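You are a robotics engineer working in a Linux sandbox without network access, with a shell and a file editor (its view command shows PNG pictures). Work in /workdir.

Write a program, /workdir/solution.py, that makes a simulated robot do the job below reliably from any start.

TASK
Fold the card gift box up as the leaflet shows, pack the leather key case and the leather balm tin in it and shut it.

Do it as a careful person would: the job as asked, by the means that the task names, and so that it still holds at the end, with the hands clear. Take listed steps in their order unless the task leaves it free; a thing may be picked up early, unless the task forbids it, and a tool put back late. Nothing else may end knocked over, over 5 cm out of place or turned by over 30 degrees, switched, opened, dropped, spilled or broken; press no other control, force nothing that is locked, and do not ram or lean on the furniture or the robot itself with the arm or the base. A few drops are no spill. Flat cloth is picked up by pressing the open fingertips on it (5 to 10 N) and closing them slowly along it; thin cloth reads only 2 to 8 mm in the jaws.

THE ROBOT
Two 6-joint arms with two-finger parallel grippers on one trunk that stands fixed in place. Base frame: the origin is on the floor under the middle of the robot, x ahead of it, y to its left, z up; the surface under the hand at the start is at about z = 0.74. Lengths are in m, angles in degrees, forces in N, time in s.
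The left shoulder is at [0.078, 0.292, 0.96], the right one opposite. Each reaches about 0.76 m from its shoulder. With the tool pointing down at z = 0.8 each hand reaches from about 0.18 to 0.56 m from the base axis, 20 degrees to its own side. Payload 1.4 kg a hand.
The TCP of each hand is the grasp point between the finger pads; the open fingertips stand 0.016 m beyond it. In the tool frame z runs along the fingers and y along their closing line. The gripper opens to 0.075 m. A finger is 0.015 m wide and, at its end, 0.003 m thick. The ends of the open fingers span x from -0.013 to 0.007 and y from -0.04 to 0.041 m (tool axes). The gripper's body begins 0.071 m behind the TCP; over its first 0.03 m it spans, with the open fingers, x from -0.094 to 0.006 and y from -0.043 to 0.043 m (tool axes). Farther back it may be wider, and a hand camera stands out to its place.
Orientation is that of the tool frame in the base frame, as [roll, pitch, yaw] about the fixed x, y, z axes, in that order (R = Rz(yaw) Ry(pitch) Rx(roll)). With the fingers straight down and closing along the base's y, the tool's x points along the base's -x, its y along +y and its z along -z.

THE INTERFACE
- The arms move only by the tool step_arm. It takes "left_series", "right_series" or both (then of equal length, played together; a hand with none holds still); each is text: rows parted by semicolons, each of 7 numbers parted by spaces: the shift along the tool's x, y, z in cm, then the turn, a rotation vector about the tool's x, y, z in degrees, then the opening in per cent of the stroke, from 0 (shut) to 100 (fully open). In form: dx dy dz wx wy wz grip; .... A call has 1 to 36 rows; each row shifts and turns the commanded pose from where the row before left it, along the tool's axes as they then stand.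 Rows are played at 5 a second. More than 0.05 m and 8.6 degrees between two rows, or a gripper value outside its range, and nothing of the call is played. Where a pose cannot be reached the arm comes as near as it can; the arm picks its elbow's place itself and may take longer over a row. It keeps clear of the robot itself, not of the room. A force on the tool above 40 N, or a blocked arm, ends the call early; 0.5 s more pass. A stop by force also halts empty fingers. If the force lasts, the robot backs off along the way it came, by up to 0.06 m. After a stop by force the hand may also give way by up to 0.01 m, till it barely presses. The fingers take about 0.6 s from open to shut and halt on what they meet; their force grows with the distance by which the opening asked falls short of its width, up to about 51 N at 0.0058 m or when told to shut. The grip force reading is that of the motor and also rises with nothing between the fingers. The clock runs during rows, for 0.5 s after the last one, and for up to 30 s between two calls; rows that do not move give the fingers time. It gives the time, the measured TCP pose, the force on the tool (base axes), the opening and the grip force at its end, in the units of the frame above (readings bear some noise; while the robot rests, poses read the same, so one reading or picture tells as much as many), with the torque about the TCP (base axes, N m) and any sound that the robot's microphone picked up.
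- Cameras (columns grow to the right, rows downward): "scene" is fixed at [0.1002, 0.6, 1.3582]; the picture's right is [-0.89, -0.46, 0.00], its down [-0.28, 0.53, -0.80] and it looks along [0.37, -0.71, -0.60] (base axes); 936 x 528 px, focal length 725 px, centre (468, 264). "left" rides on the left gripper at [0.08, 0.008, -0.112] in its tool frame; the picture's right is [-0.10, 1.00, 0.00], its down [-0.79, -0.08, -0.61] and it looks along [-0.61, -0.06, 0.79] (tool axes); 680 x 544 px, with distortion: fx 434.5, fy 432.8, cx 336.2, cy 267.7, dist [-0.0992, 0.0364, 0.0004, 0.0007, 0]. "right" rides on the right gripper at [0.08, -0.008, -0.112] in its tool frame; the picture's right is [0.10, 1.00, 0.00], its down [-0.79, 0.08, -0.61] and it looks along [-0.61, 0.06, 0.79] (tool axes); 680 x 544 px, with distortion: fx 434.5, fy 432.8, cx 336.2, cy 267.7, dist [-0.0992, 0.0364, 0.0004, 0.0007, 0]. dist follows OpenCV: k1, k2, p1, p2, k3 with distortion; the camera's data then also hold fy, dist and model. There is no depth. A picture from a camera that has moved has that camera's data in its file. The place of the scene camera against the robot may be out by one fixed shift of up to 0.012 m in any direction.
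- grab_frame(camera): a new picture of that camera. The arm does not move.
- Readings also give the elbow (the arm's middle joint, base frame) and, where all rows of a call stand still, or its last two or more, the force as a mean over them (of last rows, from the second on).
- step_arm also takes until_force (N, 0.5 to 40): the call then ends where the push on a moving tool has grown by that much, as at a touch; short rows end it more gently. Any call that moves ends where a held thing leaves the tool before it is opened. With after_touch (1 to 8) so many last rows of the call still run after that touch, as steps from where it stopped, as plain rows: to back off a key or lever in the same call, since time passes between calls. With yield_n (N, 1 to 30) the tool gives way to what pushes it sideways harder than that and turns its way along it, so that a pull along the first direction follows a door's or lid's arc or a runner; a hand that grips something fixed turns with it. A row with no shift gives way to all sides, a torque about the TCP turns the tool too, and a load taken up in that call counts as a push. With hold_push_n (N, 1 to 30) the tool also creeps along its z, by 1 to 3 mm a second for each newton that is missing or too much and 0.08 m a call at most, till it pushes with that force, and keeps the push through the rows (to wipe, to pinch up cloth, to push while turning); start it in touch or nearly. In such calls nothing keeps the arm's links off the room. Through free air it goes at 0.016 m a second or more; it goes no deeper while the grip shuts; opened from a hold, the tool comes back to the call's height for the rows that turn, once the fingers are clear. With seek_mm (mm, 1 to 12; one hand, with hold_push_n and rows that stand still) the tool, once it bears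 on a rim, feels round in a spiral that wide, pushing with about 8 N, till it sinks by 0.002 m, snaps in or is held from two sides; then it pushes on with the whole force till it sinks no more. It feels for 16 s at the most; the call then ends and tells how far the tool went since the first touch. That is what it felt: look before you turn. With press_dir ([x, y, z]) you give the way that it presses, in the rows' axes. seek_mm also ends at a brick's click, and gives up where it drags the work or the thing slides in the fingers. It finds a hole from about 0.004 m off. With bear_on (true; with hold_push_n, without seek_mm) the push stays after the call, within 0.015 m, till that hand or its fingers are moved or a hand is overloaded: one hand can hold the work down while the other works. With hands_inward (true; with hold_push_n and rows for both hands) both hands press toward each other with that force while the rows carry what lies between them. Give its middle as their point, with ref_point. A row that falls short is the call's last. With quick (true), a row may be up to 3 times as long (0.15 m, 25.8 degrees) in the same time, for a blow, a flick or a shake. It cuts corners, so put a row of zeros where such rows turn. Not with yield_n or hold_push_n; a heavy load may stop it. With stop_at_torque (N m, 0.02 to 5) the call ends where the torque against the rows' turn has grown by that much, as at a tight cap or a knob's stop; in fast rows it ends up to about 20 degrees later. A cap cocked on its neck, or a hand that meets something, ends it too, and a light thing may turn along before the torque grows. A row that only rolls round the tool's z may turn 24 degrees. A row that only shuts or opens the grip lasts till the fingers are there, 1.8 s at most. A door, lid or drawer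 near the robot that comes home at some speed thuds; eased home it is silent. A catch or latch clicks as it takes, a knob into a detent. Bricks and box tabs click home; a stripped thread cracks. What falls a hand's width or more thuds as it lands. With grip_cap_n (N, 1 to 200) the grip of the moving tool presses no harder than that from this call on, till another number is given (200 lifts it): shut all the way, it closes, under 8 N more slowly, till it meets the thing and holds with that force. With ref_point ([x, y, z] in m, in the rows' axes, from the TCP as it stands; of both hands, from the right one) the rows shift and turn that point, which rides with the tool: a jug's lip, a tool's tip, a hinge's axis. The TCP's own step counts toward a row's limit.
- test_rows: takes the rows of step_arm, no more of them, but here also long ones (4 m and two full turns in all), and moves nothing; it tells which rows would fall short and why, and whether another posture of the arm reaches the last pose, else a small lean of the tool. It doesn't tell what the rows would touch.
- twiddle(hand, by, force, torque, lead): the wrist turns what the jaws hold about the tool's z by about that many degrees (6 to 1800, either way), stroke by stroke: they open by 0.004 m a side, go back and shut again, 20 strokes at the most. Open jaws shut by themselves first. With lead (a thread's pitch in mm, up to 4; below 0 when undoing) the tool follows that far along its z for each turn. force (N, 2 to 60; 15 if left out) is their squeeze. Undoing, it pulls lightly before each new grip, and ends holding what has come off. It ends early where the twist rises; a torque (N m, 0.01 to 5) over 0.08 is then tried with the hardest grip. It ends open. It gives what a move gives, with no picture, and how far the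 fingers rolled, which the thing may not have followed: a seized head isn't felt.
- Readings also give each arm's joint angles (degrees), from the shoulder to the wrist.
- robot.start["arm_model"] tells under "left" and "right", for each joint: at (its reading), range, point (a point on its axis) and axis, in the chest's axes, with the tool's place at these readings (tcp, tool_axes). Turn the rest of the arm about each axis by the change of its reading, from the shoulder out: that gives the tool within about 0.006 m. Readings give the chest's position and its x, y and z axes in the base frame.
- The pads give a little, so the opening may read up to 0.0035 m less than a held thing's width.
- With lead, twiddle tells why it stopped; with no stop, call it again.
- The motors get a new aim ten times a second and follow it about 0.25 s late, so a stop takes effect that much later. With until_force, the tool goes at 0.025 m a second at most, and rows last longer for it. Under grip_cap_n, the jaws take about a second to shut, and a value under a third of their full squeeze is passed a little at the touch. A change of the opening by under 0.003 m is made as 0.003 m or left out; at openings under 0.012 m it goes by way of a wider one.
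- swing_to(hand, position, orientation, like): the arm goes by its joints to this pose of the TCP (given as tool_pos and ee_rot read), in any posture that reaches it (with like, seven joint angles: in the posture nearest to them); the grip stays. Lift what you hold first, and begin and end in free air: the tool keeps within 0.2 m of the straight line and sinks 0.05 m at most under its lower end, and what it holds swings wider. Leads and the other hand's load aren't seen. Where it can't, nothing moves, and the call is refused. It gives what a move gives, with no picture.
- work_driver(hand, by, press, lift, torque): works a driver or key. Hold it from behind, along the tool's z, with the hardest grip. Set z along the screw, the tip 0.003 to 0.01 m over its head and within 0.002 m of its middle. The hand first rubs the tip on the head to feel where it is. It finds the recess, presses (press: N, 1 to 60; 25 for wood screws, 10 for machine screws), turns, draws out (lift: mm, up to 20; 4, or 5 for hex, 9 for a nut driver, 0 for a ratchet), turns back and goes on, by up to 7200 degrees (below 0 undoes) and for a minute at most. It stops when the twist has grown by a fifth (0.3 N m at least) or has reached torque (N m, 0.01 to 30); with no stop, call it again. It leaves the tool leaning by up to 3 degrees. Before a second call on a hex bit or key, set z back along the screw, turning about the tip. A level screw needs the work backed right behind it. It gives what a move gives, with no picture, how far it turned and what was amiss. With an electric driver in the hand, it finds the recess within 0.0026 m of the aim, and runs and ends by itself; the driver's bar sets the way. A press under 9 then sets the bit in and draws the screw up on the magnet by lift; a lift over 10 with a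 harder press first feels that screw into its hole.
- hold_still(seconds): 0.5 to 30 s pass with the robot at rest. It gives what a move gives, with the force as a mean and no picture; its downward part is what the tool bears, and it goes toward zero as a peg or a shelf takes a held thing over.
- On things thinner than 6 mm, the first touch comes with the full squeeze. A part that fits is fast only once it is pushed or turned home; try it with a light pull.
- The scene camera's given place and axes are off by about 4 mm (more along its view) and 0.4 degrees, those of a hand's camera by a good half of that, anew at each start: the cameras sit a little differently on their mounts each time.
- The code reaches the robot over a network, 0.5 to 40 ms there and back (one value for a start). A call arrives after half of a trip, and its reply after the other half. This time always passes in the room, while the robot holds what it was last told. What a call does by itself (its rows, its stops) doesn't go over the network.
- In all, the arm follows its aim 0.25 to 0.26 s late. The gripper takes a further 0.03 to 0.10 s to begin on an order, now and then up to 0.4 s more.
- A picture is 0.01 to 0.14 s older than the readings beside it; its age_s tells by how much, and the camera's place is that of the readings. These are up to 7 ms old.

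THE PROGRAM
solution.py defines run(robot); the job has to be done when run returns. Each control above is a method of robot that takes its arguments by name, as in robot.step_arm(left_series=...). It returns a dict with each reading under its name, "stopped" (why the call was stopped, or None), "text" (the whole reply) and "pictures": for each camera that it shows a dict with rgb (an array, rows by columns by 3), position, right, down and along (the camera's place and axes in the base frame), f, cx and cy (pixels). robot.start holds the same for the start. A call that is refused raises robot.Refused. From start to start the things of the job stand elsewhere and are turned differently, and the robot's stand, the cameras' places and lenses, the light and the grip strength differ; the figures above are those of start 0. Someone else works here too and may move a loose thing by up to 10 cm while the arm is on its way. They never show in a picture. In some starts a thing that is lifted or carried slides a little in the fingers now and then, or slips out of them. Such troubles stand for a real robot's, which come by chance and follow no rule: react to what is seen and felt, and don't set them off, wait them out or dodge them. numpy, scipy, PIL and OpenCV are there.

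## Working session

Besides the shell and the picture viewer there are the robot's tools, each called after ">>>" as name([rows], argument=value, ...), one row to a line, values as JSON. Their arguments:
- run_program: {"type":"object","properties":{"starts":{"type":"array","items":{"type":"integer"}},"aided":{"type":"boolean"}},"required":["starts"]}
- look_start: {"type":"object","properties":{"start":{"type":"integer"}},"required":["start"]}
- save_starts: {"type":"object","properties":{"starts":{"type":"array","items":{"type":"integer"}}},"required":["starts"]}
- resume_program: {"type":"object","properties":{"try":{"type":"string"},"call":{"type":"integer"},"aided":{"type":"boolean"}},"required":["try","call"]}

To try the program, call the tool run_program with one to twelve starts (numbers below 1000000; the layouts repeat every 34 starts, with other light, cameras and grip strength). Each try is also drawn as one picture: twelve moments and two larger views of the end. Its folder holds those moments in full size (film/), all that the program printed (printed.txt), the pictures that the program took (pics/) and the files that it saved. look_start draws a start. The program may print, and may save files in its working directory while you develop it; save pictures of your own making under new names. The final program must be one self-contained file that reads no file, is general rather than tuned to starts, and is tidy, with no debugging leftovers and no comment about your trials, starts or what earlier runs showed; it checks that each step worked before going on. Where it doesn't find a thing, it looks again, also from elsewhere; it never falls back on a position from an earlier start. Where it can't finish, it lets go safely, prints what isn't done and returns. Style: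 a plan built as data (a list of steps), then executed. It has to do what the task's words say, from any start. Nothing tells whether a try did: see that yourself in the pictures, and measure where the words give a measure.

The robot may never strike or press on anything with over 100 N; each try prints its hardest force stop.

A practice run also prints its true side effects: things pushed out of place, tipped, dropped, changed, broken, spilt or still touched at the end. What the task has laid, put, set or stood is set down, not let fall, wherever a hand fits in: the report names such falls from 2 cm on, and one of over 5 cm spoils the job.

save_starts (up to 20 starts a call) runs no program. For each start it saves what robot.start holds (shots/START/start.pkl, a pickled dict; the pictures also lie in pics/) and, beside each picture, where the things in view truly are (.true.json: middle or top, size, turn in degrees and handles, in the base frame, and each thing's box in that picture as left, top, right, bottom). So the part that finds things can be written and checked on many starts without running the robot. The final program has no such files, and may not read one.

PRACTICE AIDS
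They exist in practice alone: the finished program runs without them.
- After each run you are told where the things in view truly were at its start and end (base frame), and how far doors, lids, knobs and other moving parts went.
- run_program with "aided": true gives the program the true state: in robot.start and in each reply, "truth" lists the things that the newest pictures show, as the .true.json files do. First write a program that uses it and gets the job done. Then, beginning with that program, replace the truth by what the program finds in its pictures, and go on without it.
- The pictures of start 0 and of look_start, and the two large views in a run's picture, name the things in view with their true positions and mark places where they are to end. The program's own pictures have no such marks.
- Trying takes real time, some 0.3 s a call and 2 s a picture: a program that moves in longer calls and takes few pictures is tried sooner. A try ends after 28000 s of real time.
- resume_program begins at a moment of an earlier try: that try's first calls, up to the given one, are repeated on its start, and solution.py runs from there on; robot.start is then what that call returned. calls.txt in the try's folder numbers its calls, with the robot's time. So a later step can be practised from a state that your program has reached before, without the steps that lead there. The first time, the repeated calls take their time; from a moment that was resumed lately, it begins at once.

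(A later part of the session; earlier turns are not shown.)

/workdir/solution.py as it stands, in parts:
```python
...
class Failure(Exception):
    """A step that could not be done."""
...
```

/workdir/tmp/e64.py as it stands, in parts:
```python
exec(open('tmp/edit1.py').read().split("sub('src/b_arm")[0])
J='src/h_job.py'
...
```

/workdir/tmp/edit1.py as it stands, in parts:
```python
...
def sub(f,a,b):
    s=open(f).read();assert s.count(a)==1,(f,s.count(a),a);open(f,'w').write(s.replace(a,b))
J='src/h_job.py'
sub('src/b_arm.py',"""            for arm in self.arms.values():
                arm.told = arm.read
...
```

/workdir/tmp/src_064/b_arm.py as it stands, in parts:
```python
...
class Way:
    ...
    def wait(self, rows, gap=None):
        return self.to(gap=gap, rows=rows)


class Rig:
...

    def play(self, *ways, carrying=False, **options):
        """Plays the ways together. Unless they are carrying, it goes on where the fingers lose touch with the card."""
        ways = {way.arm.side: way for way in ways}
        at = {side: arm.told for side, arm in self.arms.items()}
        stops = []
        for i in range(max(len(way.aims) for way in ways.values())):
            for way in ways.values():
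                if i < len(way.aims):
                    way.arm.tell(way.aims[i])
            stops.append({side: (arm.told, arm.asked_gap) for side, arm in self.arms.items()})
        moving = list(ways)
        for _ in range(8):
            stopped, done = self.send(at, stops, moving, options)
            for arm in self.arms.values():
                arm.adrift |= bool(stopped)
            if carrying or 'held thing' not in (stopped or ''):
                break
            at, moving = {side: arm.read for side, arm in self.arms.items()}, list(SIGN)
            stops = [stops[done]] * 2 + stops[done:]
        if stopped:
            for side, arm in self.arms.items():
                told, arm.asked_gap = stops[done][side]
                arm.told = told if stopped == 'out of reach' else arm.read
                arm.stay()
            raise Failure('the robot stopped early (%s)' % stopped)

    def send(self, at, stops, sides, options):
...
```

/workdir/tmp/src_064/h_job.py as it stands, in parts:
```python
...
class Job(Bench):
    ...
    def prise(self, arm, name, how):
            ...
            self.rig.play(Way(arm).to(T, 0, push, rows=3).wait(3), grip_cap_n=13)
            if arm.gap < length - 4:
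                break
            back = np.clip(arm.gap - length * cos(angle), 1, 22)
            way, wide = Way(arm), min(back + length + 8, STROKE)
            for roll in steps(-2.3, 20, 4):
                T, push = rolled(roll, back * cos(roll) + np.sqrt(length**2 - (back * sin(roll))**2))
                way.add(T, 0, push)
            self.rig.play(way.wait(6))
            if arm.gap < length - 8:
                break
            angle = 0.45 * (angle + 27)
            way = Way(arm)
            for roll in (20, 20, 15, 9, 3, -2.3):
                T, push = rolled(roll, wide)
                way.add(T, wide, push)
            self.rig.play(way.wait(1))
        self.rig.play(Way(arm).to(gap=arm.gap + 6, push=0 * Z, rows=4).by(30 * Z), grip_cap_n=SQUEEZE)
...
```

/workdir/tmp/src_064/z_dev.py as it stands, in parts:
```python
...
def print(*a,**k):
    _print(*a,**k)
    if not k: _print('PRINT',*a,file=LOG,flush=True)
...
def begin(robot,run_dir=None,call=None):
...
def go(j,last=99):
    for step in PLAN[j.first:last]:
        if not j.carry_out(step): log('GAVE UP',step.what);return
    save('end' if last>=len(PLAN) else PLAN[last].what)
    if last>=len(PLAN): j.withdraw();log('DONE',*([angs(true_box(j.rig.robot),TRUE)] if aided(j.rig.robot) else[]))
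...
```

View /workdir/tmp/m.png

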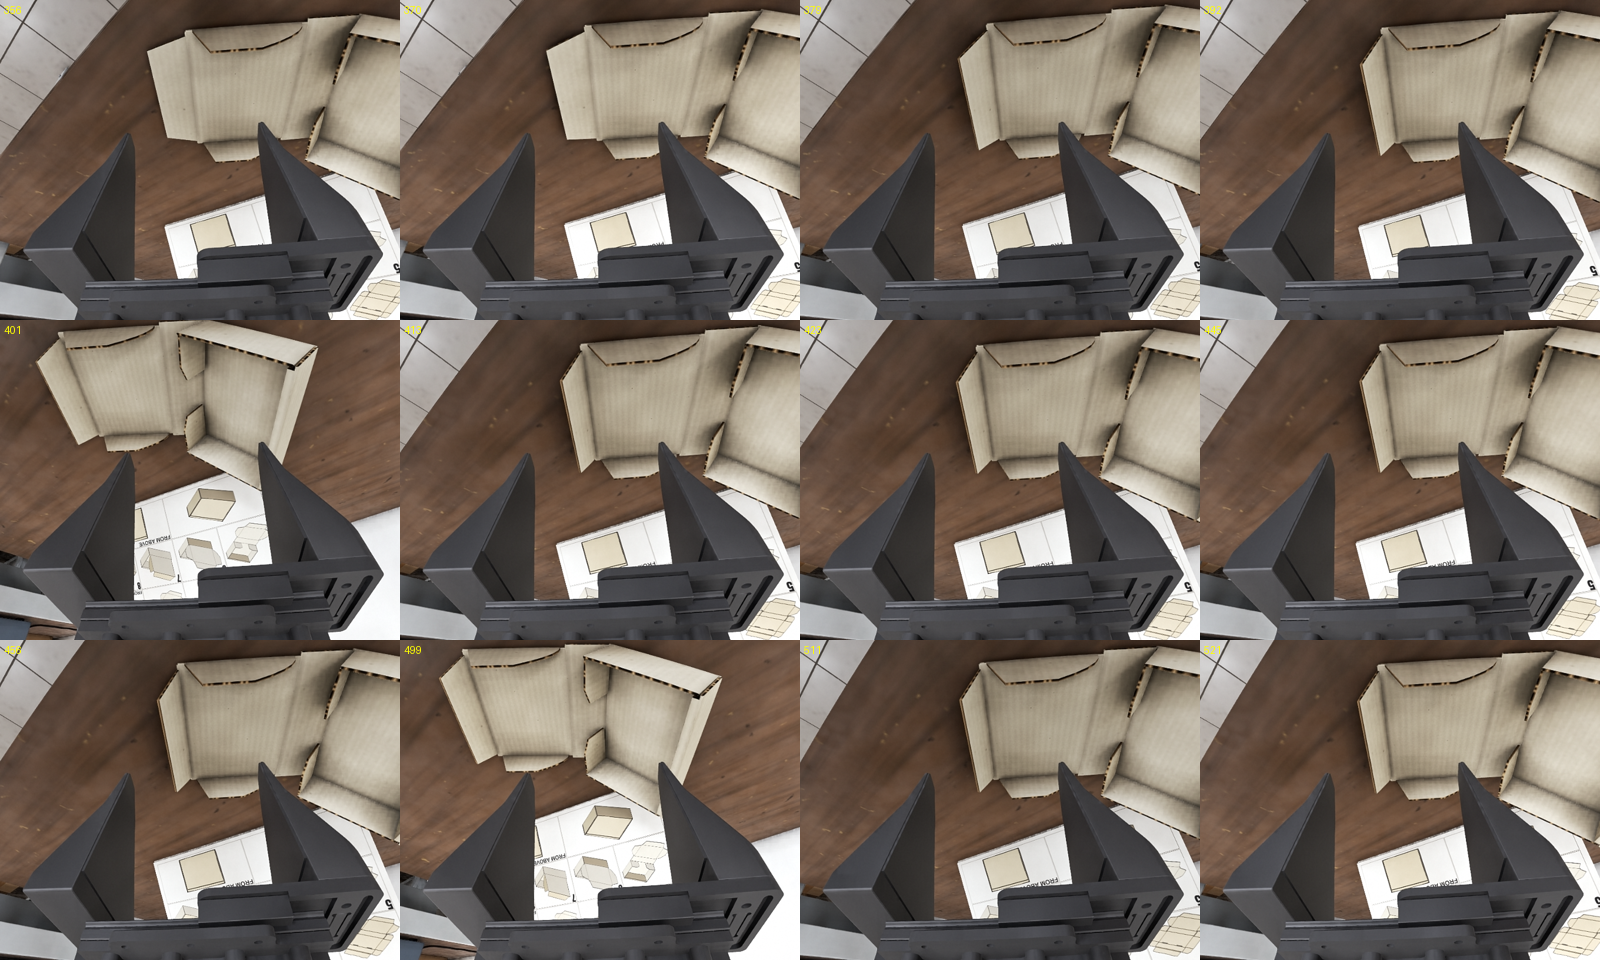

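```bash
cd /workdir && cat > tmp/flaps.py <<'E'
import glob,re
R={}
for d in sorted(glob.glob('runs/05[3-9]_*')+glob.glob('runs/06[0-3]_*')):
    try: L=open(d+'/log.txt').read().split('\n')
    except: continue
    step='';n=0
    for i,l in enumerate(L):
        if l.startswith('STEP'): step=l[5:].split(' call')[0];n=0
        if 'stand_up:18' in l:
            n+=1
            z=re.search(r'[LR]\[\s*\S+ \S+ (\S+)\] a\[\S+ \S+ (\S+)\]',l)
            nxt=[x for x in L[i+1:i+12]]
            pk=next((re.findall(r'(?:fl|w[+-]|s[+-])=(\d+)',x) for x in nxt if 'overbend:10' in x),None)
            lk=next((re.findall(r'(?:fl|w[+-]|s[+-])=(\d+)',x) for x in nxt if ' look ' in x),None)
            R.setdefault(step,[]).append((int(z[1]),n,pk and pk[0],lk,d[5:]))
for s,v in R.items():
    v.sort(key=lambda r:r[0]);print(s,len(v),'median z',v[len(v)//2][0])
    for r in v[:5]+[r for r in v[5:] if r[1]>1][:6]: print('    ',r)
E
python3 tmp/flaps.py
```

```text
fold one side up 83 median z 41
     (25, 1, None, ['11', '0', '12'], '056_start78')
     (36, 1, '142', ['89', '86'], '054_start14')
     (36, 1, '26', ['27', '25'], '056_start93')
     (37, 1, '142', ['89', '86'], '054_start13')
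     (37, 1, '144', ['90', '87'], '054_start29')
     (39, 2, '146', ['90', '88'], '056_start93')
     (42, 2, '146', ['90', '87'], '056_start78')
fold the other side up 82 median z 41
     (6, 1, None, ['17', '89', '16', '85'], '054_start16')
     (7, 1, None, ['15', '90', '15', '85'], '054_start15')
     (25, 1, None, ['77', '1', '84'], '055_start65')
     (37, 1, '143', ['88', '86'], '054_start17')
     (37, 1, '144', ['88', '86'], '058_start138')
     (39, 2, '142', ['88', '86'], '054_start15')
     (40, 2, '143', ['89', '86'], '054_start16')
fold the near wing 80 median z 33
     (6, 1, None, ['17', '19'], '059_start203')
     (29, 1, '150', ['91', '87'], '057_start108')
     (29, 1, '151', ['91', '88'], '059_start176')
     (30, 1, '158', ['97', '94'], '055_start41')
     (30, 1, '158', ['97', '93'], '057_start112')
     (36, 2, '162', ['99', '95'], '059_start203')
fold the far wing 82 median z 33
     (7, 1, None, ['17', '19'], '059_start176')
     (21, 1, None, ['96', '8'], '056_start93')
     (23, 1, None, ['97', '8'], '063_start310')
     (28, 2, '154', ['92', '90'], '059_start176')
     (29, 1, '148', ['90', '86'], '055_start42')
     (32, 2, '161', ['101', '95'], '056_start93')
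     (35, 2, '163', ['98', '95'], '063_start310')
fold the flap 81 median z 34
     (20, 1, None, ['62', '7'], '063_start310')
     (21, 1, None, ['59', '8'], '063_start319')
     (30, 1, '87', ['52', '50'], '056_start68')
     (30, 1, '87', ['52', '50'], '059_start203')
     (31, 1, '87', ['51', '50'], '055_start41')
     (36, 2, '104', ['59', '60'], '063_start319')
     (37, 2, '105', ['52', '60'], '063_start310')
```

```bash
cd /workdir && cat > tmp/e66.py <<'E'
exec(open('tmp/edit1.py').read().split("sub('src/b_arm")[0])
J='src/h_job.py'
sub('src/b_arm.py','''    def play(self, *ways, carrying=False, **options):
        """Plays the ways together. Unless they are carrying, it goes on where the fingers lose touch with the card."""
''','''    def play(self, *ways, carrying=False, pressing=False, **options):
        """Plays the ways together. Unless they are carrying, it goes on where the fingers lose touch with the card.

        An early stop is a failure, except that a hand which is pressing may end blocked.
        """
''')
sub('src/b_arm.py','''            raise Failure('the robot stopped early (%s)' % stopped)
''','''            if not (pressing and 'blocked' in stopped):
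                raise Failure('the robot stopped early (%s)' % stopped)
''')
sub(J,'''            self.rig.play(way.wait(6))
            if arm.gap < length - 8:''','''            self.rig.play(way.wait(6), pressing=True)
            if arm.gap < length - 8:''')
E
python3 tmp/e66.py && cat > dev/x33.py <<'E'
def experiment(robot):
    go(begin(robot))
E
dev/mk.sh dev/x33.py && dev/dry.sh 0 13; grep -c "" solution.py; grep -H "slipped off" runs/05[3-9]_*/log.txt runs/06[0-3]*/log.txt | cut -c1-120
```

```text
2355
```

>>> run_program(starts=[1021,1016,1011,1014,1017,319,344,347,349,352], aided=true)

```text
start 1021: the program ran to its end; ended at 995 s after 386 calls; force stops 0; side effects: none; picture: runs/066_start1021/film.png
truly, at the start (base frame, m): card gift box middle [0.355, -0.043, 0.741], turned 174.0 degrees; leather key case middle [0.516, 0.162, 0.75], turned -24.0 degrees; card gift box inside top [0.355, -0.044, 0.743], turned 174.0 degrees; leather balm tin middle [0.388, 0.188, 0.75], turned -76.0 degrees; card gift box inner wall middle [0.371, 0.106, 0.741], turned to -0.0 degrees (shut 90.0, open 0.0); card gift box wall top middle [0.368, 0.078, 0.741], turned to -0.0 degrees (shut 90.0, open 0.0); card gift box back wall middle [0.346, -0.135, 0.741], turned to -0.0 degrees (shut 90.0, open 0.0); card gift box front wall middle [0.365, 0.049, 0.741], turned to -0.0 degrees (shut 90.0, open 0.0); card gift box right back ear middle [0.235, -0.122, 0.741], turned to 0.0 degrees (shut 90.0, open 0.0); card gift box right front ear middle [0.254, 0.061, 0.741], turned to -0.0 degrees (shut 90.0, open 0.0); card gift box right side middle [0.244, -0.031, 0.741], turned to -0.0 degrees (shut 90.0, open 0.0); card gift box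 lid middle [0.337, -0.221, 0.741], turned to -0.0 degrees (shut 90.0, open 0.0); card gift box right lid wing middle [0.236, -0.213, 0.741], turned to 0.0 degrees (shut 90.0, open 0.0); card gift box left back ear middle [0.457, -0.146, 0.741], turned to 0.0 degrees (shut 90.0, open 0.0); card gift box left front ear middle [0.477, 0.038, 0.741], turned to -0.0 degrees (shut 90.0, open 0.0); card gift box left side middle [0.467, -0.054, 0.741], turned to -0.0 degrees (shut 90.0, open 0.0)
truly, at the end (base frame, m): card gift box middle [0.396, 0.015, 0.741], turned -179.0 degrees; card gift box right front ear middle [0.338, 0.078, 0.767], turned to 89.6 degrees (shut 90.0, open 0.0); card gift box wall top middle [0.395, 0.078, 0.792], turned to 92.1 degrees (shut 90.0, open 0.0)
truly, parts that move: card gift box inner wall turns from 90 (shut) to 0 (open) degrees: -0 at the start, -0 to 108.9 on the way, 87.1 at the end; card gift box wall top turns from 90 (shut) to 0 (open) degrees: -0 at the start, -0 to 97.5 on the way, 92.1 at the end; card gift box back wall turns from 90 (shut) to 0 (open) degrees: -0 at the start, -1.1 to 90.5 on the way, 87.6 at the end; card gift box front wall turns from 90 (shut) to 0 (open) degrees: -0 at the start, -2.8 to 90.4 on the way, 89.4 at the end; card gift box right back ear turns from 90 (shut) to 0 (open) degrees: 0 at the start, -26.7 to 155.7 on the way, 89.5 at the end; card gift box right front ear turns from 90 (shut) to 0 (open) degrees: -0 at the start, -26.4 to 152.6 on the way, 89.6 at the end; card gift box right side turns from 90 (shut) to 0 (open) degrees: -0 at the start, -0 to 147.6 on the way, 89.8 at the end; card gift box lid turns from 90 (shut) to 0 (open) degrees: -0 at the start, -2 to 93.5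 on the way, 93.5 at the end

start 1016: the program ran to its end; ended at 1147 s after 442 calls; force stops 0; side effects: none; picture: runs/066_start1016/film.png
truly, at the start (base frame, m): card gift box middle [0.457, -0.19, 0.741], turned 178.0 degrees; leather key case middle [0.535, 0.077, 0.75], turned -108.0 degrees; card gift box inside top [0.457, -0.191, 0.743], turned 178.0 degrees; leather balm tin middle [0.436, 0.061, 0.75], turned -97.0 degrees; card gift box right side middle [0.345, -0.185, 0.741], turned to -0.0 degrees (shut 90.0, open 0.0); card gift box right back ear middle [0.342, -0.277, 0.741], turned to 0.0 degrees (shut 90.0, open 0.0); card gift box right front ear middle [0.349, -0.093, 0.741], turned to -0.0 degrees (shut 90.0, open 0.0); card gift box back wall middle [0.454, -0.282, 0.741], turned to -0.0 degrees (shut 90.0, open 0.0); card gift box front wall middle [0.461, -0.097, 0.741], turned to -0.0 degrees (shut 90.0, open 0.0); card gift box right lid wing middle [0.349, -0.368, 0.741], turned to 0.0 degrees (shut 90.0, open 0.0); card gift box wall top middle [0.462, -0.069, 0.741], turned to -0.0 degrees (shut 90.0, open 0.0); card gift box inner wall middle [0.463, -0.04, 0.741], turned to -0.0 degrees (shut 90.0, open 0.0); card gift box lid middle [0.45, -0.369, 0.741], turned to -0.0 degrees (shut 90.0, open 0.0); card gift box left side middle [0.569, -0.194, 0.741], turned to -0.0 degrees (shut 90.0, open 0.0); card gift box left back ear middle [0.565, -0.286, 0.741], turned to 0.0 degrees (shut 90.0, open 0.0); card gift box left front ear middle [0.573, -0.102, 0.741], turned to -0.0 degrees (shut 90.0, open 0.0)
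truly, at the end (base frame, m): card gift box middle [0.41, 0.016, 0.741], turned -178.0 degrees; card gift box right front ear middle [0.351, 0.078, 0.767], turned to 89.6 degrees (shut 90.0, open 0.0); card gift box wall top middle [0.408, 0.08, 0.792], turned to 91.1 degrees (shut 90.0, open 0.0); card gift box front wall middle [0.408, 0.083, 0.767], turned to 89.4 degrees (shut 90.0, open 0.0); card gift box inner wall middle [0.408, 0.076, 0.767], turned to 88.1 degrees (shut 90.0, open 0.0)
truly, parts that move: card gift box right side turns from 90 (shut) to 0 (open) degrees: -0 at the start, -0 to 147.5 on the way, 89.8 at the end; card gift box right back ear turns from 90 (shut) to 0 (open) degrees: 0 at the start, -26.4 to 156.3 on the way, 89.5 at the end; card gift box right front ear turns from 90 (shut) to 0 (open) degrees: -0 at the start, -26.1 to 151.9 on the way, 89.6 at the end; card gift box back wall turns from 90 (shut) to 0 (open) degrees: -0 at the start, -1.3 to 90.5 on the way, 87.6 at the end; card gift box front wall turns from 90 (shut) to 0 (open) degrees: -0 at the start, -2.5 to 90.4 on the way, 89.4 at the end; card gift box right lid wing turns from 90 (shut) to 0 (open) degrees: 0 at the start, 0 to 159.3 on the way, 90.3 at the end; card gift box wall top turns from 90 (shut) to 0 (open) degrees: -0 at the start, -0.1 to 97.6 on the way, 91.1 at the end; card gift box inner wall turns from 90 (shut) to 0 (open) degrees: -0 at the start, -0 to 110 on the way, 88.1 at the end
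Trying to press its tabs home: the fingers have slipped off the wall
Trying to press its tabs home: the fingers have slipped off the wall

start 1011: the program ran to its end; ended at 1121 s after 425 calls; force stops 0; side effects: none; picture: runs/066_start1011/film.png
truly, at the start (base frame, m): card gift box middle [0.49, -0.078, 0.741], turned 150.0 degrees; leather key case middle [0.626, 0.16, 0.75], turned 65.0 degrees; card gift box inside top [0.489, -0.079, 0.743], turned 150.0 degrees; leather balm tin middle [0.534, 0.166, 0.75], turned -91.0 degrees; card gift box lid flap middle [0.361, -0.305, 0.741], turned to 0.0 degrees (shut 90.0, open 0.0); card gift box lid middle [0.402, -0.234, 0.741], turned to -0.0 degrees (shut 90.0, open 0.0); card gift box right lid wing middle [0.312, -0.187, 0.741], turned to 0.0 degrees (shut 90.0, open 0.0); card gift box left lid wing middle [0.488, -0.286, 0.741], turned to 0.0 degrees (shut 90.0, open 0.0); card gift box back wall middle [0.445, -0.158, 0.741], turned to -0.0 degrees (shut 90.0, open 0.0); card gift box right back ear middle [0.347, -0.102, 0.741], turned to 0.0 degrees (shut 90.0, open 0.0); card gift box left back ear middle [0.542, -0.213, 0.741], turned to 0.0 degrees (shut 90.0, open 0.0)
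truly, at the end (base frame, m): card gift box middle [0.41, 0.011, 0.741], turned -179.0 degrees; card gift box right front ear middle [0.352, 0.074, 0.767], turned to 89.6 degrees (shut 90.0, open 0.0); card gift box wall top middle [0.409, 0.075, 0.792], turned to 91.6 degrees (shut 90.0, open 0.0)
truly, parts that move: card gift box lid flap turns from 90 (shut) to 0 (open) degrees: 0 at the start, 0 to 120.8 on the way, 86 at the end; card gift box lid turns from 90 (shut) to 0 (open) degrees: -0 at the start, -1.3 to 93.8 on the way, 93.8 at the end; card gift box right lid wing turns from 90 (shut) to 0 (open) degrees: 0 at the start, 0 to 158.1 on the way, 91.9 at the end; card gift box left lid wing turns from 90 (shut) to 0 (open) degrees: 0 at the start, 0 to 148.2 on the way, 88 at the end; card gift box back wall turns from 90 (shut) to 0 (open) degrees: -0 at the start, -1.5 to 90.5 on the way, 87.7 at the end; card gift box right back ear turns from 90 (shut) to 0 (open) degrees: 0 at the start, -27.3 to 155.5 on the way, 90.2 at the end; card gift box left back ear turns from 90 (shut) to 0 (open) degrees: 0 at the start, -28 to 144.1 on the way, 89.5 at the end; card gift box right front ear turns from 90 (shut) to 0 (open) degrees: -0 at the start, -27 to 151.8 on the way, 89.6 at the end
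Trying to fold one side up: the side- has not come up

start 1014: the program ran to its end; ended at 1083 s after 433 calls; force stops 0; side effects: none; picture: runs/066_start1014/film.png
truly, at the start (base frame, m): card gift box middle [0.472, -0.182, 0.741], turned 174.0 degrees; leather key case middle [0.536, 0.063, 0.75], turned -62.0 degrees; card gift box inside top [0.471, -0.184, 0.743], turned 174.0 degrees; card gift box right lid wing middle [0.353, -0.353, 0.741], turned to 0.0 degrees (shut 90.0, open 0.0); card gift box lid flap middle [0.445, -0.442, 0.741], turned to 0.0 degrees (shut 90.0, open 0.0); card gift box lid middle [0.453, -0.36, 0.741], turned to -0.0 degrees (shut 90.0, open 0.0); card gift box right back ear middle [0.351, -0.262, 0.741], turned to 0.0 degrees (shut 90.0, open 0.0); card gift box back wall middle [0.462, -0.274, 0.741], turned to -0.0 degrees (shut 90.0, open 0.0); card gift box left lid wing middle [0.553, -0.374, 0.741], turned to 0.0 degrees (shut 90.0, open 0.0); card gift box right side middle [0.36, -0.171, 0.741], turned to -0.0 degrees (shut 90.0, open 0.0)
truly, at the end (base frame, m): card gift box middle [0.402, 0.013, 0.741], turned -180.0 degrees; card gift box right front ear middle [0.345, 0.076, 0.767], turned to 89.6 degrees (shut 90.0, open 0.0); card gift box wall top middle [0.402, 0.076, 0.792], turned to 90.6 degrees (shut 90.0, open 0.0); card gift box front wall middle [0.402, 0.08, 0.767], turned to 89.4 degrees (shut 90.0, open 0.0)
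truly, parts that move: card gift box right lid wing turns from 90 (shut) to 0 (open) degrees: 0 at the start, 0 to 160 on the way, 92.4 at the end; card gift box lid flap turns from 90 (shut) to 0 (open) degrees: 0 at the start, 0 to 119.5 on the way, 86.2 at the end; card gift box lid turns from 90 (shut) to 0 (open) degrees: -0 at the start, -0.5 to 93.5 on the way, 93.5 at the end; card gift box right back ear turns from 90 (shut) to 0 (open) degrees: 0 at the start, -26.8 to 155.8 on the way, 89.5 at the end; card gift box back wall turns from 90 (shut) to 0 (open) degrees: -0 at the start, -1 to 90.5 on the way, 87.6 at the end; card gift box left lid wing turns from 90 (shut) to 0 (open) degrees: 0 at the start, 0 to 159.5 on the way, 91.2 at the end; card gift box right side turns from 90 (shut) to 0 (open) degrees: -0 at the start, -0 to 147.6 on the way, 89.7 at the end; card gift box right front ear turns from 90 (shut) to 0 (open) degrees: -0 at the start, -26.4 to 152.5 on the way, 89.6 at the end
Trying to put the key case aside: a finger has landed on the key case

start 1017: the program ran to its end; ended at 1055 s after 422 calls; force stops 0; side effects: none; picture: runs/066_start1017/film.png
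truly, at the start (base frame, m): card gift box middle [0.534, -0.169, 0.741], turned 173.0 degrees; leather key case middle [0.633, 0.062, 0.75], turned 161.0 degrees; card gift box inside top [0.533, -0.17, 0.743], turned 173.0 degrees; leather balm tin middle [0.471, 0.056, 0.75], turned -90.0 degrees; card gift box right back ear middle [0.411, -0.246, 0.741], turned to 0.0 degrees (shut 90.0, open 0.0); card gift box right side middle [0.422, -0.155, 0.741], turned to -0.0 degrees (shut 90.0, open 0.0); card gift box right lid wing middle [0.411, -0.337, 0.741], turned to 0.0 degrees (shut 90.0, open 0.0); card gift box right front ear middle [0.434, -0.063, 0.741], turned to -0.0 degrees (shut 90.0, open 0.0); card gift box back wall middle [0.522, -0.26, 0.741], turned to -0.0 degrees (shut 90.0, open 0.0); card gift box lid middle [0.512, -0.347, 0.741], turned to -0.0 degrees (shut 90.0, open 0.0); card gift box front wall middle [0.545, -0.077, 0.741], turned to -0.0 degrees (shut 90.0, open 0.0); card gift box wall top middle [0.548, -0.048, 0.741], turned to -0.0 degrees (shut 90.0, open 0.0); card gift box inner wall middle [0.552, -0.02, 0.741], turned to -0.0 degrees (shut 90.0, open 0.0); card gift box lid flap middle [0.502, -0.428, 0.741], turned to 0.0 degrees (shut 90.0, open 0.0); card gift box left back ear middle [0.634, -0.273, 0.741], turned to 0.0 degrees (shut 90.0, open 0.0); card gift box left side middle [0.645, -0.182, 0.741], turned to -0.0 degrees (shut 90.0, open 0.0)
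truly, at the end (base frame, m): card gift box middle [0.404, 0.021, 0.741], turned -179.0 degrees; card gift box right front ear middle [0.346, 0.083, 0.767], turned to 89.6 degrees (shut 90.0, open 0.0); card gift box wall top middle [0.403, 0.084, 0.792], turned to 92.5 degrees (shut 90.0, open 0.0); card gift box front wall middle [0.403, 0.087, 0.767], turned to 89.5 degrees (shut 90.0, open 0.0)
truly, parts that move: card gift box right back ear turns from 90 (shut) to 0 (open) degrees: 0 at the start, -25.7 to 155.7 on the way, 89.5 at the end; card gift box right side turns from 90 (shut) to 0 (open) degrees: -0 at the start, -0 to 147.2 on the way, 89.8 at the end; card gift box right lid wing turns from 90 (shut) to 0 (open) degrees: 0 at the start, 0 to 158.4 on the way, 92.6 at the end; card gift box right front ear turns from 90 (shut) to 0 (open) degrees: -0 at the start, -25.4 to 152.6 on the way, 89.6 at the end; card gift box back wall turns from 90 (shut) to 0 (open) degrees: -0 at the start, -1.7 to 90.5 on the way, 87.6 at the end; card gift box lid turns from 90 (shut) to 0 (open) degrees: -0 at the start, -0.7 to 93.6 on the way, 93.6 at the end; card gift box front wall turns from 90 (shut) to 0 (open) degrees: -0 at the start, -2.3 to 90.4 on the way, 89.5 at the end; card gift box wall top turns from 90 (shut) to 0 (open) degrees: -0 at the start, -0.1 to 97.6 on the way, 92.5 at the end

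start 319: the program ran to its end; ended at 1263 s after 505 calls; force stops 0; side effects: none; picture: runs/066_start319/film.png
truly, at the start (base frame, m): card gift box middle [0.479, -0.077, 0.741], turned -177.0 degrees; leather key case middle [0.576, 0.225, 0.75], turned 139.0 degrees; card gift box inside top [0.479, -0.079, 0.743], turned -177.0 degrees; leather balm tin middle [0.473, 0.246, 0.75], turned -63.0 degrees; card gift box right side middle [0.367, -0.083, 0.741], turned to -0.0 degrees (shut 90.0, open 0.0); card gift box right back ear middle [0.372, -0.175, 0.741], turned to 0.0 degrees (shut 90.0, open 0.0); card gift box right front ear middle [0.362, 0.009, 0.741], turned to -0.0 degrees (shut 90.0, open 0.0); card gift box inner wall middle [0.471, 0.072, 0.741], turned to -0.0 degrees (shut 90.0, open 0.0); card gift box right lid wing middle [0.388, -0.264, 0.741], turned to 0.0 degrees (shut 90.0, open 0.0); card gift box back wall middle [0.484, -0.169, 0.741], turned to -0.0 degrees (shut 90.0, open 0.0); card gift box wall top middle [0.473, 0.044, 0.741], turned to -0.0 degrees (shut 90.0, open 0.0); card gift box front wall middle [0.474, 0.015, 0.741], turned to -0.0 degrees (shut 90.0, open 0.0); card gift box lid middle [0.488, -0.256, 0.741], turned to -0.0 degrees (shut 90.0, open 0.0); card gift box left front ear middle [0.586, 0.021, 0.741], turned to -0.0 degrees (shut 90.0, open 0.0); card gift box lid flap middle [0.492, -0.339, 0.741], turned to 0.0 degrees (shut 90.0, open 0.0); card gift box left side middle [0.591, -0.071, 0.741], turned to -0.0 degrees (shut 90.0, open 0.0)
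truly, at the end (base frame, m): card gift box middle [0.403, 0.016, 0.741], turned -180.0 degrees; card gift box right front ear middle [0.346, 0.079, 0.767], turned to 89.6 degrees (shut 90.0, open 0.0); card gift box wall top middle [0.403, 0.079, 0.793], turned to 90.5 degrees (shut 90.0, open 0.0); card gift box front wall middle [0.403, 0.083, 0.767], turned to 89.4 degrees (shut 90.0, open 0.0)
truly, parts that move: card gift box right side turns from 90 (shut) to 0 (open) degrees: -0 at the start, -0 to 146.3 on the way, 89.8 at the end; card gift box right back ear turns from 90 (shut) to 0 (open) degrees: 0 at the start, -22.8 to 155.9 on the way, 89.5 at the end; card gift box right front ear turns from 90 (shut) to 0 (open) degrees: -0 at the start, -22.5 to 152.6 on the way, 89.6 at the end; card gift box inner wall turns from 90 (shut) to 0 (open) degrees: -0 at the start, -0.1 to 108.8 on the way, 88.7 at the end; card gift box right lid wing turns from 90 (shut) to 0 (open) degrees: 0 at the start, 0 to 161.3 on the way, 94.1 at the end; card gift box back wall turns from 90 (shut) to 0 (open) degrees: -0 at the start, -1.8 to 90.5 on the way, 87.6 at the end; card gift box wall top turns from 90 (shut) to 0 (open) degrees: -0 at the start, -0.1 to 97.5 on the way, 90.5 at the end; card gift box front wall turns from 90 (shut) to 0 (open) degrees: -0 at the start, -2.3 to 90.4 on the way, 89.4 at the end
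Trying to fold one side up: the side- has not come up
Trying to fold one side up: the side- has not come up

start 344: the program ran to its end; ended at 1078 s after 413 calls; force stops 1, the hardest at 40 N; side effects: none; picture: runs/066_start344/film.png
truly, at the start (base frame, m): card gift box middle [0.479, -0.181, 0.741], turned 177.0 degrees; leather key case middle [0.637, 0.129, 0.75], turned 115.0 degrees; card gift box inside top [0.479, -0.182, 0.743], turned 177.0 degrees; leather balm tin middle [0.508, 0.139, 0.75], turned -89.0 degrees; card gift box lid flap middle [0.464, -0.442, 0.741], turned to 0.0 degrees (shut 90.0, open 0.0); card gift box right lid wing middle [0.368, -0.357, 0.741], turned to 0.0 degrees (shut 90.0, open 0.0); card gift box lid middle [0.469, -0.36, 0.741], turned to -0.0 degrees (shut 90.0, open 0.0); card gift box right back ear middle [0.362, -0.266, 0.741], turned to 0.0 degrees (shut 90.0, open 0.0); card gift box left lid wing middle [0.569, -0.368, 0.741], turned to 0.0 degrees (shut 90.0, open 0.0); card gift box back wall middle [0.474, -0.273, 0.741], turned to -0.0 degrees (shut 90.0, open 0.0); card gift box right side middle [0.367, -0.174, 0.741], turned to -0.0 degrees (shut 90.0, open 0.0); card gift box left back ear middle [0.585, -0.279, 0.741], turned to 0.0 degrees (shut 90.0, open 0.0)
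truly, at the end (base frame, m): card gift box middle [0.41, 0.012, 0.741], turned -178.0 degrees; card gift box right front ear middle [0.351, 0.074, 0.767], turned to 89.6 degrees (shut 90.0, open 0.0); card gift box wall top middle [0.408, 0.076, 0.792], turned to 93.8 degrees (shut 90.0, open 0.0)
truly, parts that move: card gift box lid flap turns from 90 (shut) to 0 (open) degrees: 0 at the start, 0 to 122.2 on the way, 86.3 at the end; card gift box right lid wing turns from 90 (shut) to 0 (open) degrees: 0 at the start, 0 to 164.8 on the way, 94.7 at the end; card gift box lid turns from 90 (shut) to 0 (open) degrees: -0 at the start, -1.7 to 93.4 on the way, 93.4 at the end; card gift box right back ear turns from 90 (shut) to 0 (open) degrees: 0 at the start, -27.5 to 155.6 on the way, 89.5 at the end; card gift box left lid wing turns from 90 (shut) to 0 (open) degrees: 0 at the start, 0 to 159.7 on the way, 93.2 at the end; card gift box back wall turns from 90 (shut) to 0 (open) degrees: -0 at the start, -1.3 to 90.5 on the way, 87.6 at the end; card gift box right side turns from 90 (shut) to 0 (open) degrees: -0 at the start, -0 to 147.9 on the way, 89.8 at the end; card gift box left back ear turns from 90 (shut) to 0 (open) degrees: 0 at the start, -31.1 to 147.4 on the way, 89.5 at the end
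Trying to fold the near wing: the robot stopped early (stopped in row 15 (right hand): the force on the tool passed its limit at 40 N (the readings are from after the stop); the commanded pose is now the measured one)

start 347: the program ran to its end; ended at 1148 s after 451 calls; force stops 0; side effects: none; picture: runs/066_start347/film.png
truly, at the start (base frame, m): card gift box middle [0.377, -0.043, 0.741], turned -177.0 degrees; leather key case middle [0.469, 0.227, 0.75], turned -172.0 degrees; card gift box inside top [0.377, -0.045, 0.743], turned -177.0 degrees; leather balm tin middle [0.362, 0.222, 0.75], turned -115.0 degrees; card gift box inner wall middle [0.37, 0.106, 0.741], turned to -0.0 degrees (shut 90.0, open 0.0); card gift box wall top middle [0.371, 0.078, 0.741], turned to -0.0 degrees (shut 90.0, open 0.0); card gift box front wall middle [0.373, 0.049, 0.741], turned to -0.0 degrees (shut 90.0, open 0.0); card gift box right front ear middle [0.261, 0.044, 0.741], turned to -0.0 degrees (shut 90.0, open 0.0); card gift box lid flap middle [0.39, -0.304, 0.741], turned to 0.0 degrees (shut 90.0, open 0.0); card gift box left front ear middle [0.484, 0.055, 0.741], turned to -0.0 degrees (shut 90.0, open 0.0); card gift box right lid wing middle [0.286, -0.23, 0.741], turned to 0.0 degrees (shut 90.0, open 0.0); card gift box lid middle [0.386, -0.222, 0.741], turned to -0.0 degrees (shut 90.0, open 0.0); card gift box right side middle [0.265, -0.049, 0.741], turned to -0.0 degrees (shut 90.0, open 0.0); card gift box left side middle [0.489, -0.037, 0.741], turned to -0.0 degrees (shut 90.0, open 0.0); card gift box right back ear middle [0.27, -0.14, 0.741], turned to 0.0 degrees (shut 90.0, open 0.0); card gift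 box left lid wing middle [0.487, -0.22, 0.741], turned to 0.0 degrees (shut 90.0, open 0.0)
truly, at the end (base frame, m): card gift box middle [0.366, 0.012, 0.741], turned -179.0 degrees; card gift box right front ear middle [0.307, 0.074, 0.767], turned to 89.6 degrees (shut 90.0, open 0.0); card gift box wall top middle [0.365, 0.076, 0.792], turned to 90.7 degrees (shut 90.0, open 0.0); card gift box front wall middle [0.365, 0.079, 0.767], turned to 89.4 degrees (shut 90.0, open 0.0); card gift box inner wall middle [0.365, 0.072, 0.767], turned to 88.5 degrees (shut 90.0, open 0.0); card gift box right back ear middle [0.31, -0.053, 0.767], turned to 89.5 degrees (shut 90.0, open 0.0); card gift box lid flap middle [0.365, 0.067, 0.769], turned to 86.0 degrees (shut 90.0, open 0.0)
truly, parts that move: card gift box inner wall turns from 90 (shut) to 0 (open) degrees: -0 at the start, -0.1 to 109.9 on the way, 88.5 at the end; card gift box wall top turns from 90 (shut) to 0 (open) degrees: -0 at the start, -0.1 to 97.3 on the way, 90.7 at the end; card gift box front wall turns from 90 (shut) to 0 (open) degrees: -0 at the start, -2.4 to 90.5 on the way, 89.4 at the end; card gift box right front ear turns from 90 (shut) to 0 (open) degrees: -0 at the start, -25 to 152.4 on the way, 89.6 at the end; card gift box lid flap turns from 90 (shut) to 0 (open) degrees: 0 at the start, 0 to 119.9 on the way, 86 at the end; card gift box left front ear turns from 90 (shut) to 0 (open) degrees: -0 at the start, -25.8 to 142.3 on the way, 89.6 at the end; card gift box right lid wing turns from 90 (shut) to 0 (open) degrees: 0 at the start, 0 to 163 on the way, 94.6 at the end; card gift box lid turns from 90 (shut) to 0 (open) degrees: -0 at the start, -0.4 to 93.7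 on the way, 93.7 at the end
Trying to put the key case aside: the key case is not between the fingers
Trying to fold one side up: the side- has not come up

start 349: the program ran to its end; ended at 997 s after 389 calls; force stops 0; side effects: none; picture: runs/066_start349/film.png
truly, at the start (base frame, m): card gift box middle [0.448, -0.058, 0.741], turned 148.0 degrees; leather key case middle [0.567, 0.209, 0.75], turned -21.0 degrees; card gift box inside top [0.447, -0.059, 0.743], turned 148.0 degrees; leather balm tin middle [0.443, 0.249, 0.75], turned -82.0 degrees; card gift box right back ear middle [0.305, -0.077, 0.741], turned to 0.0 degrees (shut 90.0, open 0.0); card gift box right lid wing middle [0.267, -0.16, 0.741], turned to 0.0 degrees (shut 90.0, open 0.0); card gift box back wall middle [0.4, -0.136, 0.741], turned to -0.0 degrees (shut 90.0, open 0.0); card gift box lid middle [0.354, -0.21, 0.741], turned to -0.0 degrees (shut 90.0, open 0.0); card gift box right side middle [0.353, 0.001, 0.741], turned to -0.0 degrees (shut 90.0, open 0.0); card gift box lid flap middle [0.311, -0.28, 0.741], turned to 0.0 degrees (shut 90.0, open 0.0); card gift box left lid wing middle [0.438, -0.266, 0.741], turned to 0.0 degrees (shut 90.0, open 0.0); card gift box left back ear middle [0.495, -0.195, 0.741], turned to 0.0 degrees (shut 90.0, open 0.0); card gift box right front ear middle [0.402, 0.08, 0.741], turned to -0.0 degrees (shut 90.0, open 0.0); card gift box left side middle [0.544, -0.117, 0.741], turned to -0.0 degrees (shut 90.0, open 0.0); card gift box front wall middle [0.497, 0.021, 0.741], turned to -0.0 degrees (shut 90.0, open 0.0); card gift box wall top middle [0.512, 0.045, 0.741], turned to -0.0 degrees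 (shut 90.0, open 0.0)
truly, at the end (base frame, m): card gift box middle [0.409, 0.012, 0.741], turned -179.0 degrees; card gift box right front ear middle [0.351, 0.074, 0.767], turned to 89.6 degrees (shut 90.0, open 0.0); card gift box wall top middle [0.408, 0.075, 0.793], turned to 86.8 degrees (shut 90.0, open 0.0); card gift box front wall middle [0.408, 0.078, 0.767], turned to 89.4 degrees (shut 90.0, open 0.0)
truly, parts that move: card gift box right back ear turns from 90 (shut) to 0 (open) degrees: 0 at the start, -26.9 to 155.4 on the way, 89.5 at the end; card gift box right lid wing turns from 90 (shut) to 0 (open) degrees: 0 at the start, 0 to 163.6 on the way, 94.5 at the end; card gift box back wall turns from 90 (shut) to 0 (open) degrees: -0 at the start, -1.4 to 90.5 on the way, 87.6 at the end; card gift box lid turns from 90 (shut) to 0 (open) degrees: -0 at the start, -0.6 to 93.8 on the way, 93.8 at the end; card gift box right side turns from 90 (shut) to 0 (open) degrees: -0 at the start, -0 to 147.6 on the way, 89.8 at the end; card gift box lid flap turns from 90 (shut) to 0 (open) degrees: 0 at the start, 0 to 118.2 on the way, 86 at the end; card gift box left lid wing turns from 90 (shut) to 0 (open) degrees: 0 at the start, 0 to 156.5 on the way, 91.6 at the end; card gift box left back ear turns from 90 (shut) to 0 (open) degrees: 0 at the start, -28.9 to 147.6 on the way, 89.5 at the end

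start 352: the program ran to its end; ended at 1108 s after 430 calls; force stops 0; side effects: none; picture: runs/066_start352/film.png
truly, at the start (base frame, m): card gift box middle [0.437, -0.006, 0.741], turned 168.0 degrees; leather key case middle [0.585, 0.298, 0.75], turned -43.0 degrees; card gift box inside top [0.436, -0.008, 0.743], turned 168.0 degrees; leather balm tin middle [0.48, 0.27, 0.75], turned -121.0 degrees; card gift box right front ear middle [0.346, 0.107, 0.741], turned to -0.0 degrees (shut 90.0, open 0.0); card gift box lid flap middle [0.384, -0.263, 0.741], turned to 0.0 degrees (shut 90.0, open 0.0); card gift box inner wall middle [0.467, 0.14, 0.741], turned to -0.0 degrees (shut 90.0, open 0.0); card gift box wall top middle [0.461, 0.112, 0.741], turned to -0.0 degrees (shut 90.0, open 0.0); card gift box front wall middle [0.456, 0.084, 0.741], turned to -0.0 degrees (shut 90.0, open 0.0); card gift box right side middle [0.327, 0.016, 0.741], turned to -0.0 degrees (shut 90.0, open 0.0); card gift box lid middle [0.4, -0.182, 0.741], turned to -0.0 degrees (shut 90.0, open 0.0); card gift box left lid wing middle [0.499, -0.205, 0.741], turned to 0.0 degrees (shut 90.0, open 0.0); card gift box right lid wing middle [0.301, -0.164, 0.741], turned to 0.0 degrees (shut 90.0, open 0.0); card gift box right back ear middle [0.309, -0.073, 0.741], turned to 0.0 degrees (shut 90.0, open 0.0); card gift box left front ear middle [0.565, 0.062, 0.741], turned to -0.0 degrees (shut 90.0, open 0.0); card gift box back wall middle [0.418, -0.097, 0.741], turned to -0.0 degrees (shut 90.0, open 0.0)
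truly, at the end (base frame, m): card gift box middle [0.399, 0.012, 0.741], turned -179.0 degrees; card gift box wall top middle [0.399, 0.076, 0.792], turned to 92.2 degrees (shut 90.0, open 0.0); card gift box front wall middle [0.399, 0.079, 0.767], turned to 89.4 degrees (shut 90.0, open 0.0)
truly, parts that move: card gift box right front ear turns from 90 (shut) to 0 (open) degrees: -0 at the start, -26.3 to 152.3 on the way, 89.6 at the end; card gift box lid flap turns from 90 (shut) to 0 (open) degrees: 0 at the start, 0 to 121.1 on the way, 84.3 at the end; card gift box inner wall turns from 90 (shut) to 0 (open) degrees: -0 at the start, -0 to 108.5 on the way, 87 at the end; card gift box wall top turns from 90 (shut) to 0 (open) degrees: -0 at the start, -0.3 to 97.5 on the way, 92.2 at the end; card gift box front wall turns from 90 (shut) to 0 (open) degrees: -0 at the start, -3.6 to 90.4 on the way, 89.4 at the end; card gift box right side turns from 90 (shut) to 0 (open) degrees: -0 at the start, -0 to 147.5 on the way, 89.8 at the end; card gift box lid turns from 90 (shut) to 0 (open) degrees: -0 at the start, -0.9 to 95.4 on the way, 95.3 at the end; card gift box left lid wing turns from 90 (shut) to 0 (open) degrees: 0 at the start, 0 to 161.9 on the way, 93.5 at the end
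Trying to fold one side up: the side- has not come up
```

```bash
cd /workdir && grep -H "^DONE\|GAVE UP\|Traceback" runs/066_*/log.txt | sed 's/runs\///; s/\/log.txt//' | cut -c1-150; python3 dev/brief.py 066_start1021 "fold the flap" | grep "stand_up:18\|overbend\| look " | cut -c1-130; python3 dev/brief.py 066_start1016 "press its tabs" | grep "lock_front\|PRINT\|chose\| look " | cut -c1-130
```

```text
066_start1011:DONE fr=89 to=92 in=88 ba=88 li=94 fl=86 s+=90 fe+=90 be+=90 w+=92 s-=90 fe-=90 be-=90 w-=88
066_start1014:DONE fr=89 to=91 in=89 ba=88 li=94 fl=86 s+=90 fe+=90 be+=90 w+=92 s-=90 fe-=90 be-=90 w-=91
066_start1016:DONE fr=89 to=91 in=88 ba=88 li=94 fl=86 s+=90 fe+=90 be+=90 w+=90 s-=90 fe-=90 be-=90 w-=96
066_start1017:DONE fr=90 to=92 in=87 ba=88 li=94 fl=86 s+=90 fe+=90 be+=90 w+=93 s-=90 fe-=90 be-=90 w-=94
066_start1021:DONE fr=89 to=92 in=87 ba=88 li=94 fl=86 s+=90 fe+=90 be+=90 w+=94 s-=90 fe-=90 be-=90 w-=96
066_start319:DONE fr=89 to=90 in=89 ba=88 li=94 fl=86 s+=90 fe+=90 be+=90 w+=94 s-=90 fe-=90 be-=90 w-=93
066_start344:DONE fr=90 to=94 in=85 ba=88 li=93 fl=86 s+=90 fe+=90 be+=90 w+=95 s-=90 fe-=90 be-=90 w-=93
066_start347:DONE fr=89 to=91 in=88 ba=88 li=94 fl=86 s+=90 fe+=90 be+=90 w+=95 s-=90 fe-=90 be-=90 w-=91
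066_start349:DONE fr=89 to=87 in=92 ba=88 li=94 fl=86 s+=90 fe+=90 be+=90 w+=94 s-=90 fe-=90 be-=90 w-=92
066_start352:DONE fr=89 to=92 in=87 ba=88 li=95 fl=84 s+=90 fe+=90 be+=90 w+=92 s-=90 fe-=90 be-=90 w-=94
 298 look L m0.002 s5204 509 82 144B fl=3 | err [-2 0] -0.2 fl=1 m0.000 B
 312 look L m0.001 s5354 508 82 144B fl=10 | err [-2 0] 0.3 fl=8 m0.000 B
 317 stand_up:18 L[22 244 38] a[2 2 -6] F[-3 1 4] g2.0/58 | 510 87 144B fl=86 tilt38
 318 overbend:10 L[24 232 36] a[1 3 -2] F[-6 1 5] g1.7/58 | 510 87 144B fl=104 tilt38
 320 overbend:15 L[24 247 58] a[1 1 0] F[-6 1 -1] g45.4/0 | 510 87 144B fl=60 tilt38
 322 look L m0.000 s5171 514 91 145B fl=54 | err [-2 -6] 0.1 fl=60 m0.000 B
 chose lock_front:4 L (180, 0, 0) room 42
 246 lock_front:5 L[2 -66 25] a[-1 0 2] F[2 -1 1] g43.8/0 | 402 -34 180 
 249 lock_front:8 L[1 -64 67] a[-1 1 1] F[-2 0 1] g0.0/43 | 402 -33 181 
 253 lock_front:10 L[6 -66 45] a[-5 3 11] F[-2 2 23] g0.0/43 | 402 -33 181 to=88 in=91 
PRINT Trying to press its tabs home: the fingers have slipped off the wall
 262 look L m0.000 s3551 402 -28 181 | err [0 -5] 0.0 m0.000 
 chose lock_front:4 L (180, 10, 40) room 45
 263 lock_front:5 L[-37 -68 26] a[-3 1 1] F[-1 1 1] g44.0/0 | 402 -33 181 
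 266 lock_front:8 L[-40 -64 69] a[0 1 -1] F[-3 3 0] g0.0/42 | 403 -29 181 
 267 lock_front:10 L[-33 -67 44] a[-7 4 13] F[-1 0 23] g0.0/42 | 402 -29 181 
PRINT Trying to press its tabs home: the fingers have slipped off the wall
 276 look L m0.000 s3560 402 -25 181 | err [0 -5] -0.1 m0.000 
 chose lock_front:4 L (180, 0, -40) room 69
 277 lock_front:5 L[42 -68 26] a[-2 1 1] F[-1 2 2] g43.8/0 | 402 -29 181 
 280 lock_front:8 L[42 -63 67] a[-1 0 1] F[0 -1 0] g0.0/43 | 403 -26 182 
 284 lock_front:10 L[45 -67 46] a[-5 5 9] F[-1 1 23] g0.0/43 | 403 -26 182 tilt1
 286 lock_front:13 L[39 -62 98] a[1 0 -3] F[-1 1 -2] g0.0/43 | 403 -26 182 
```

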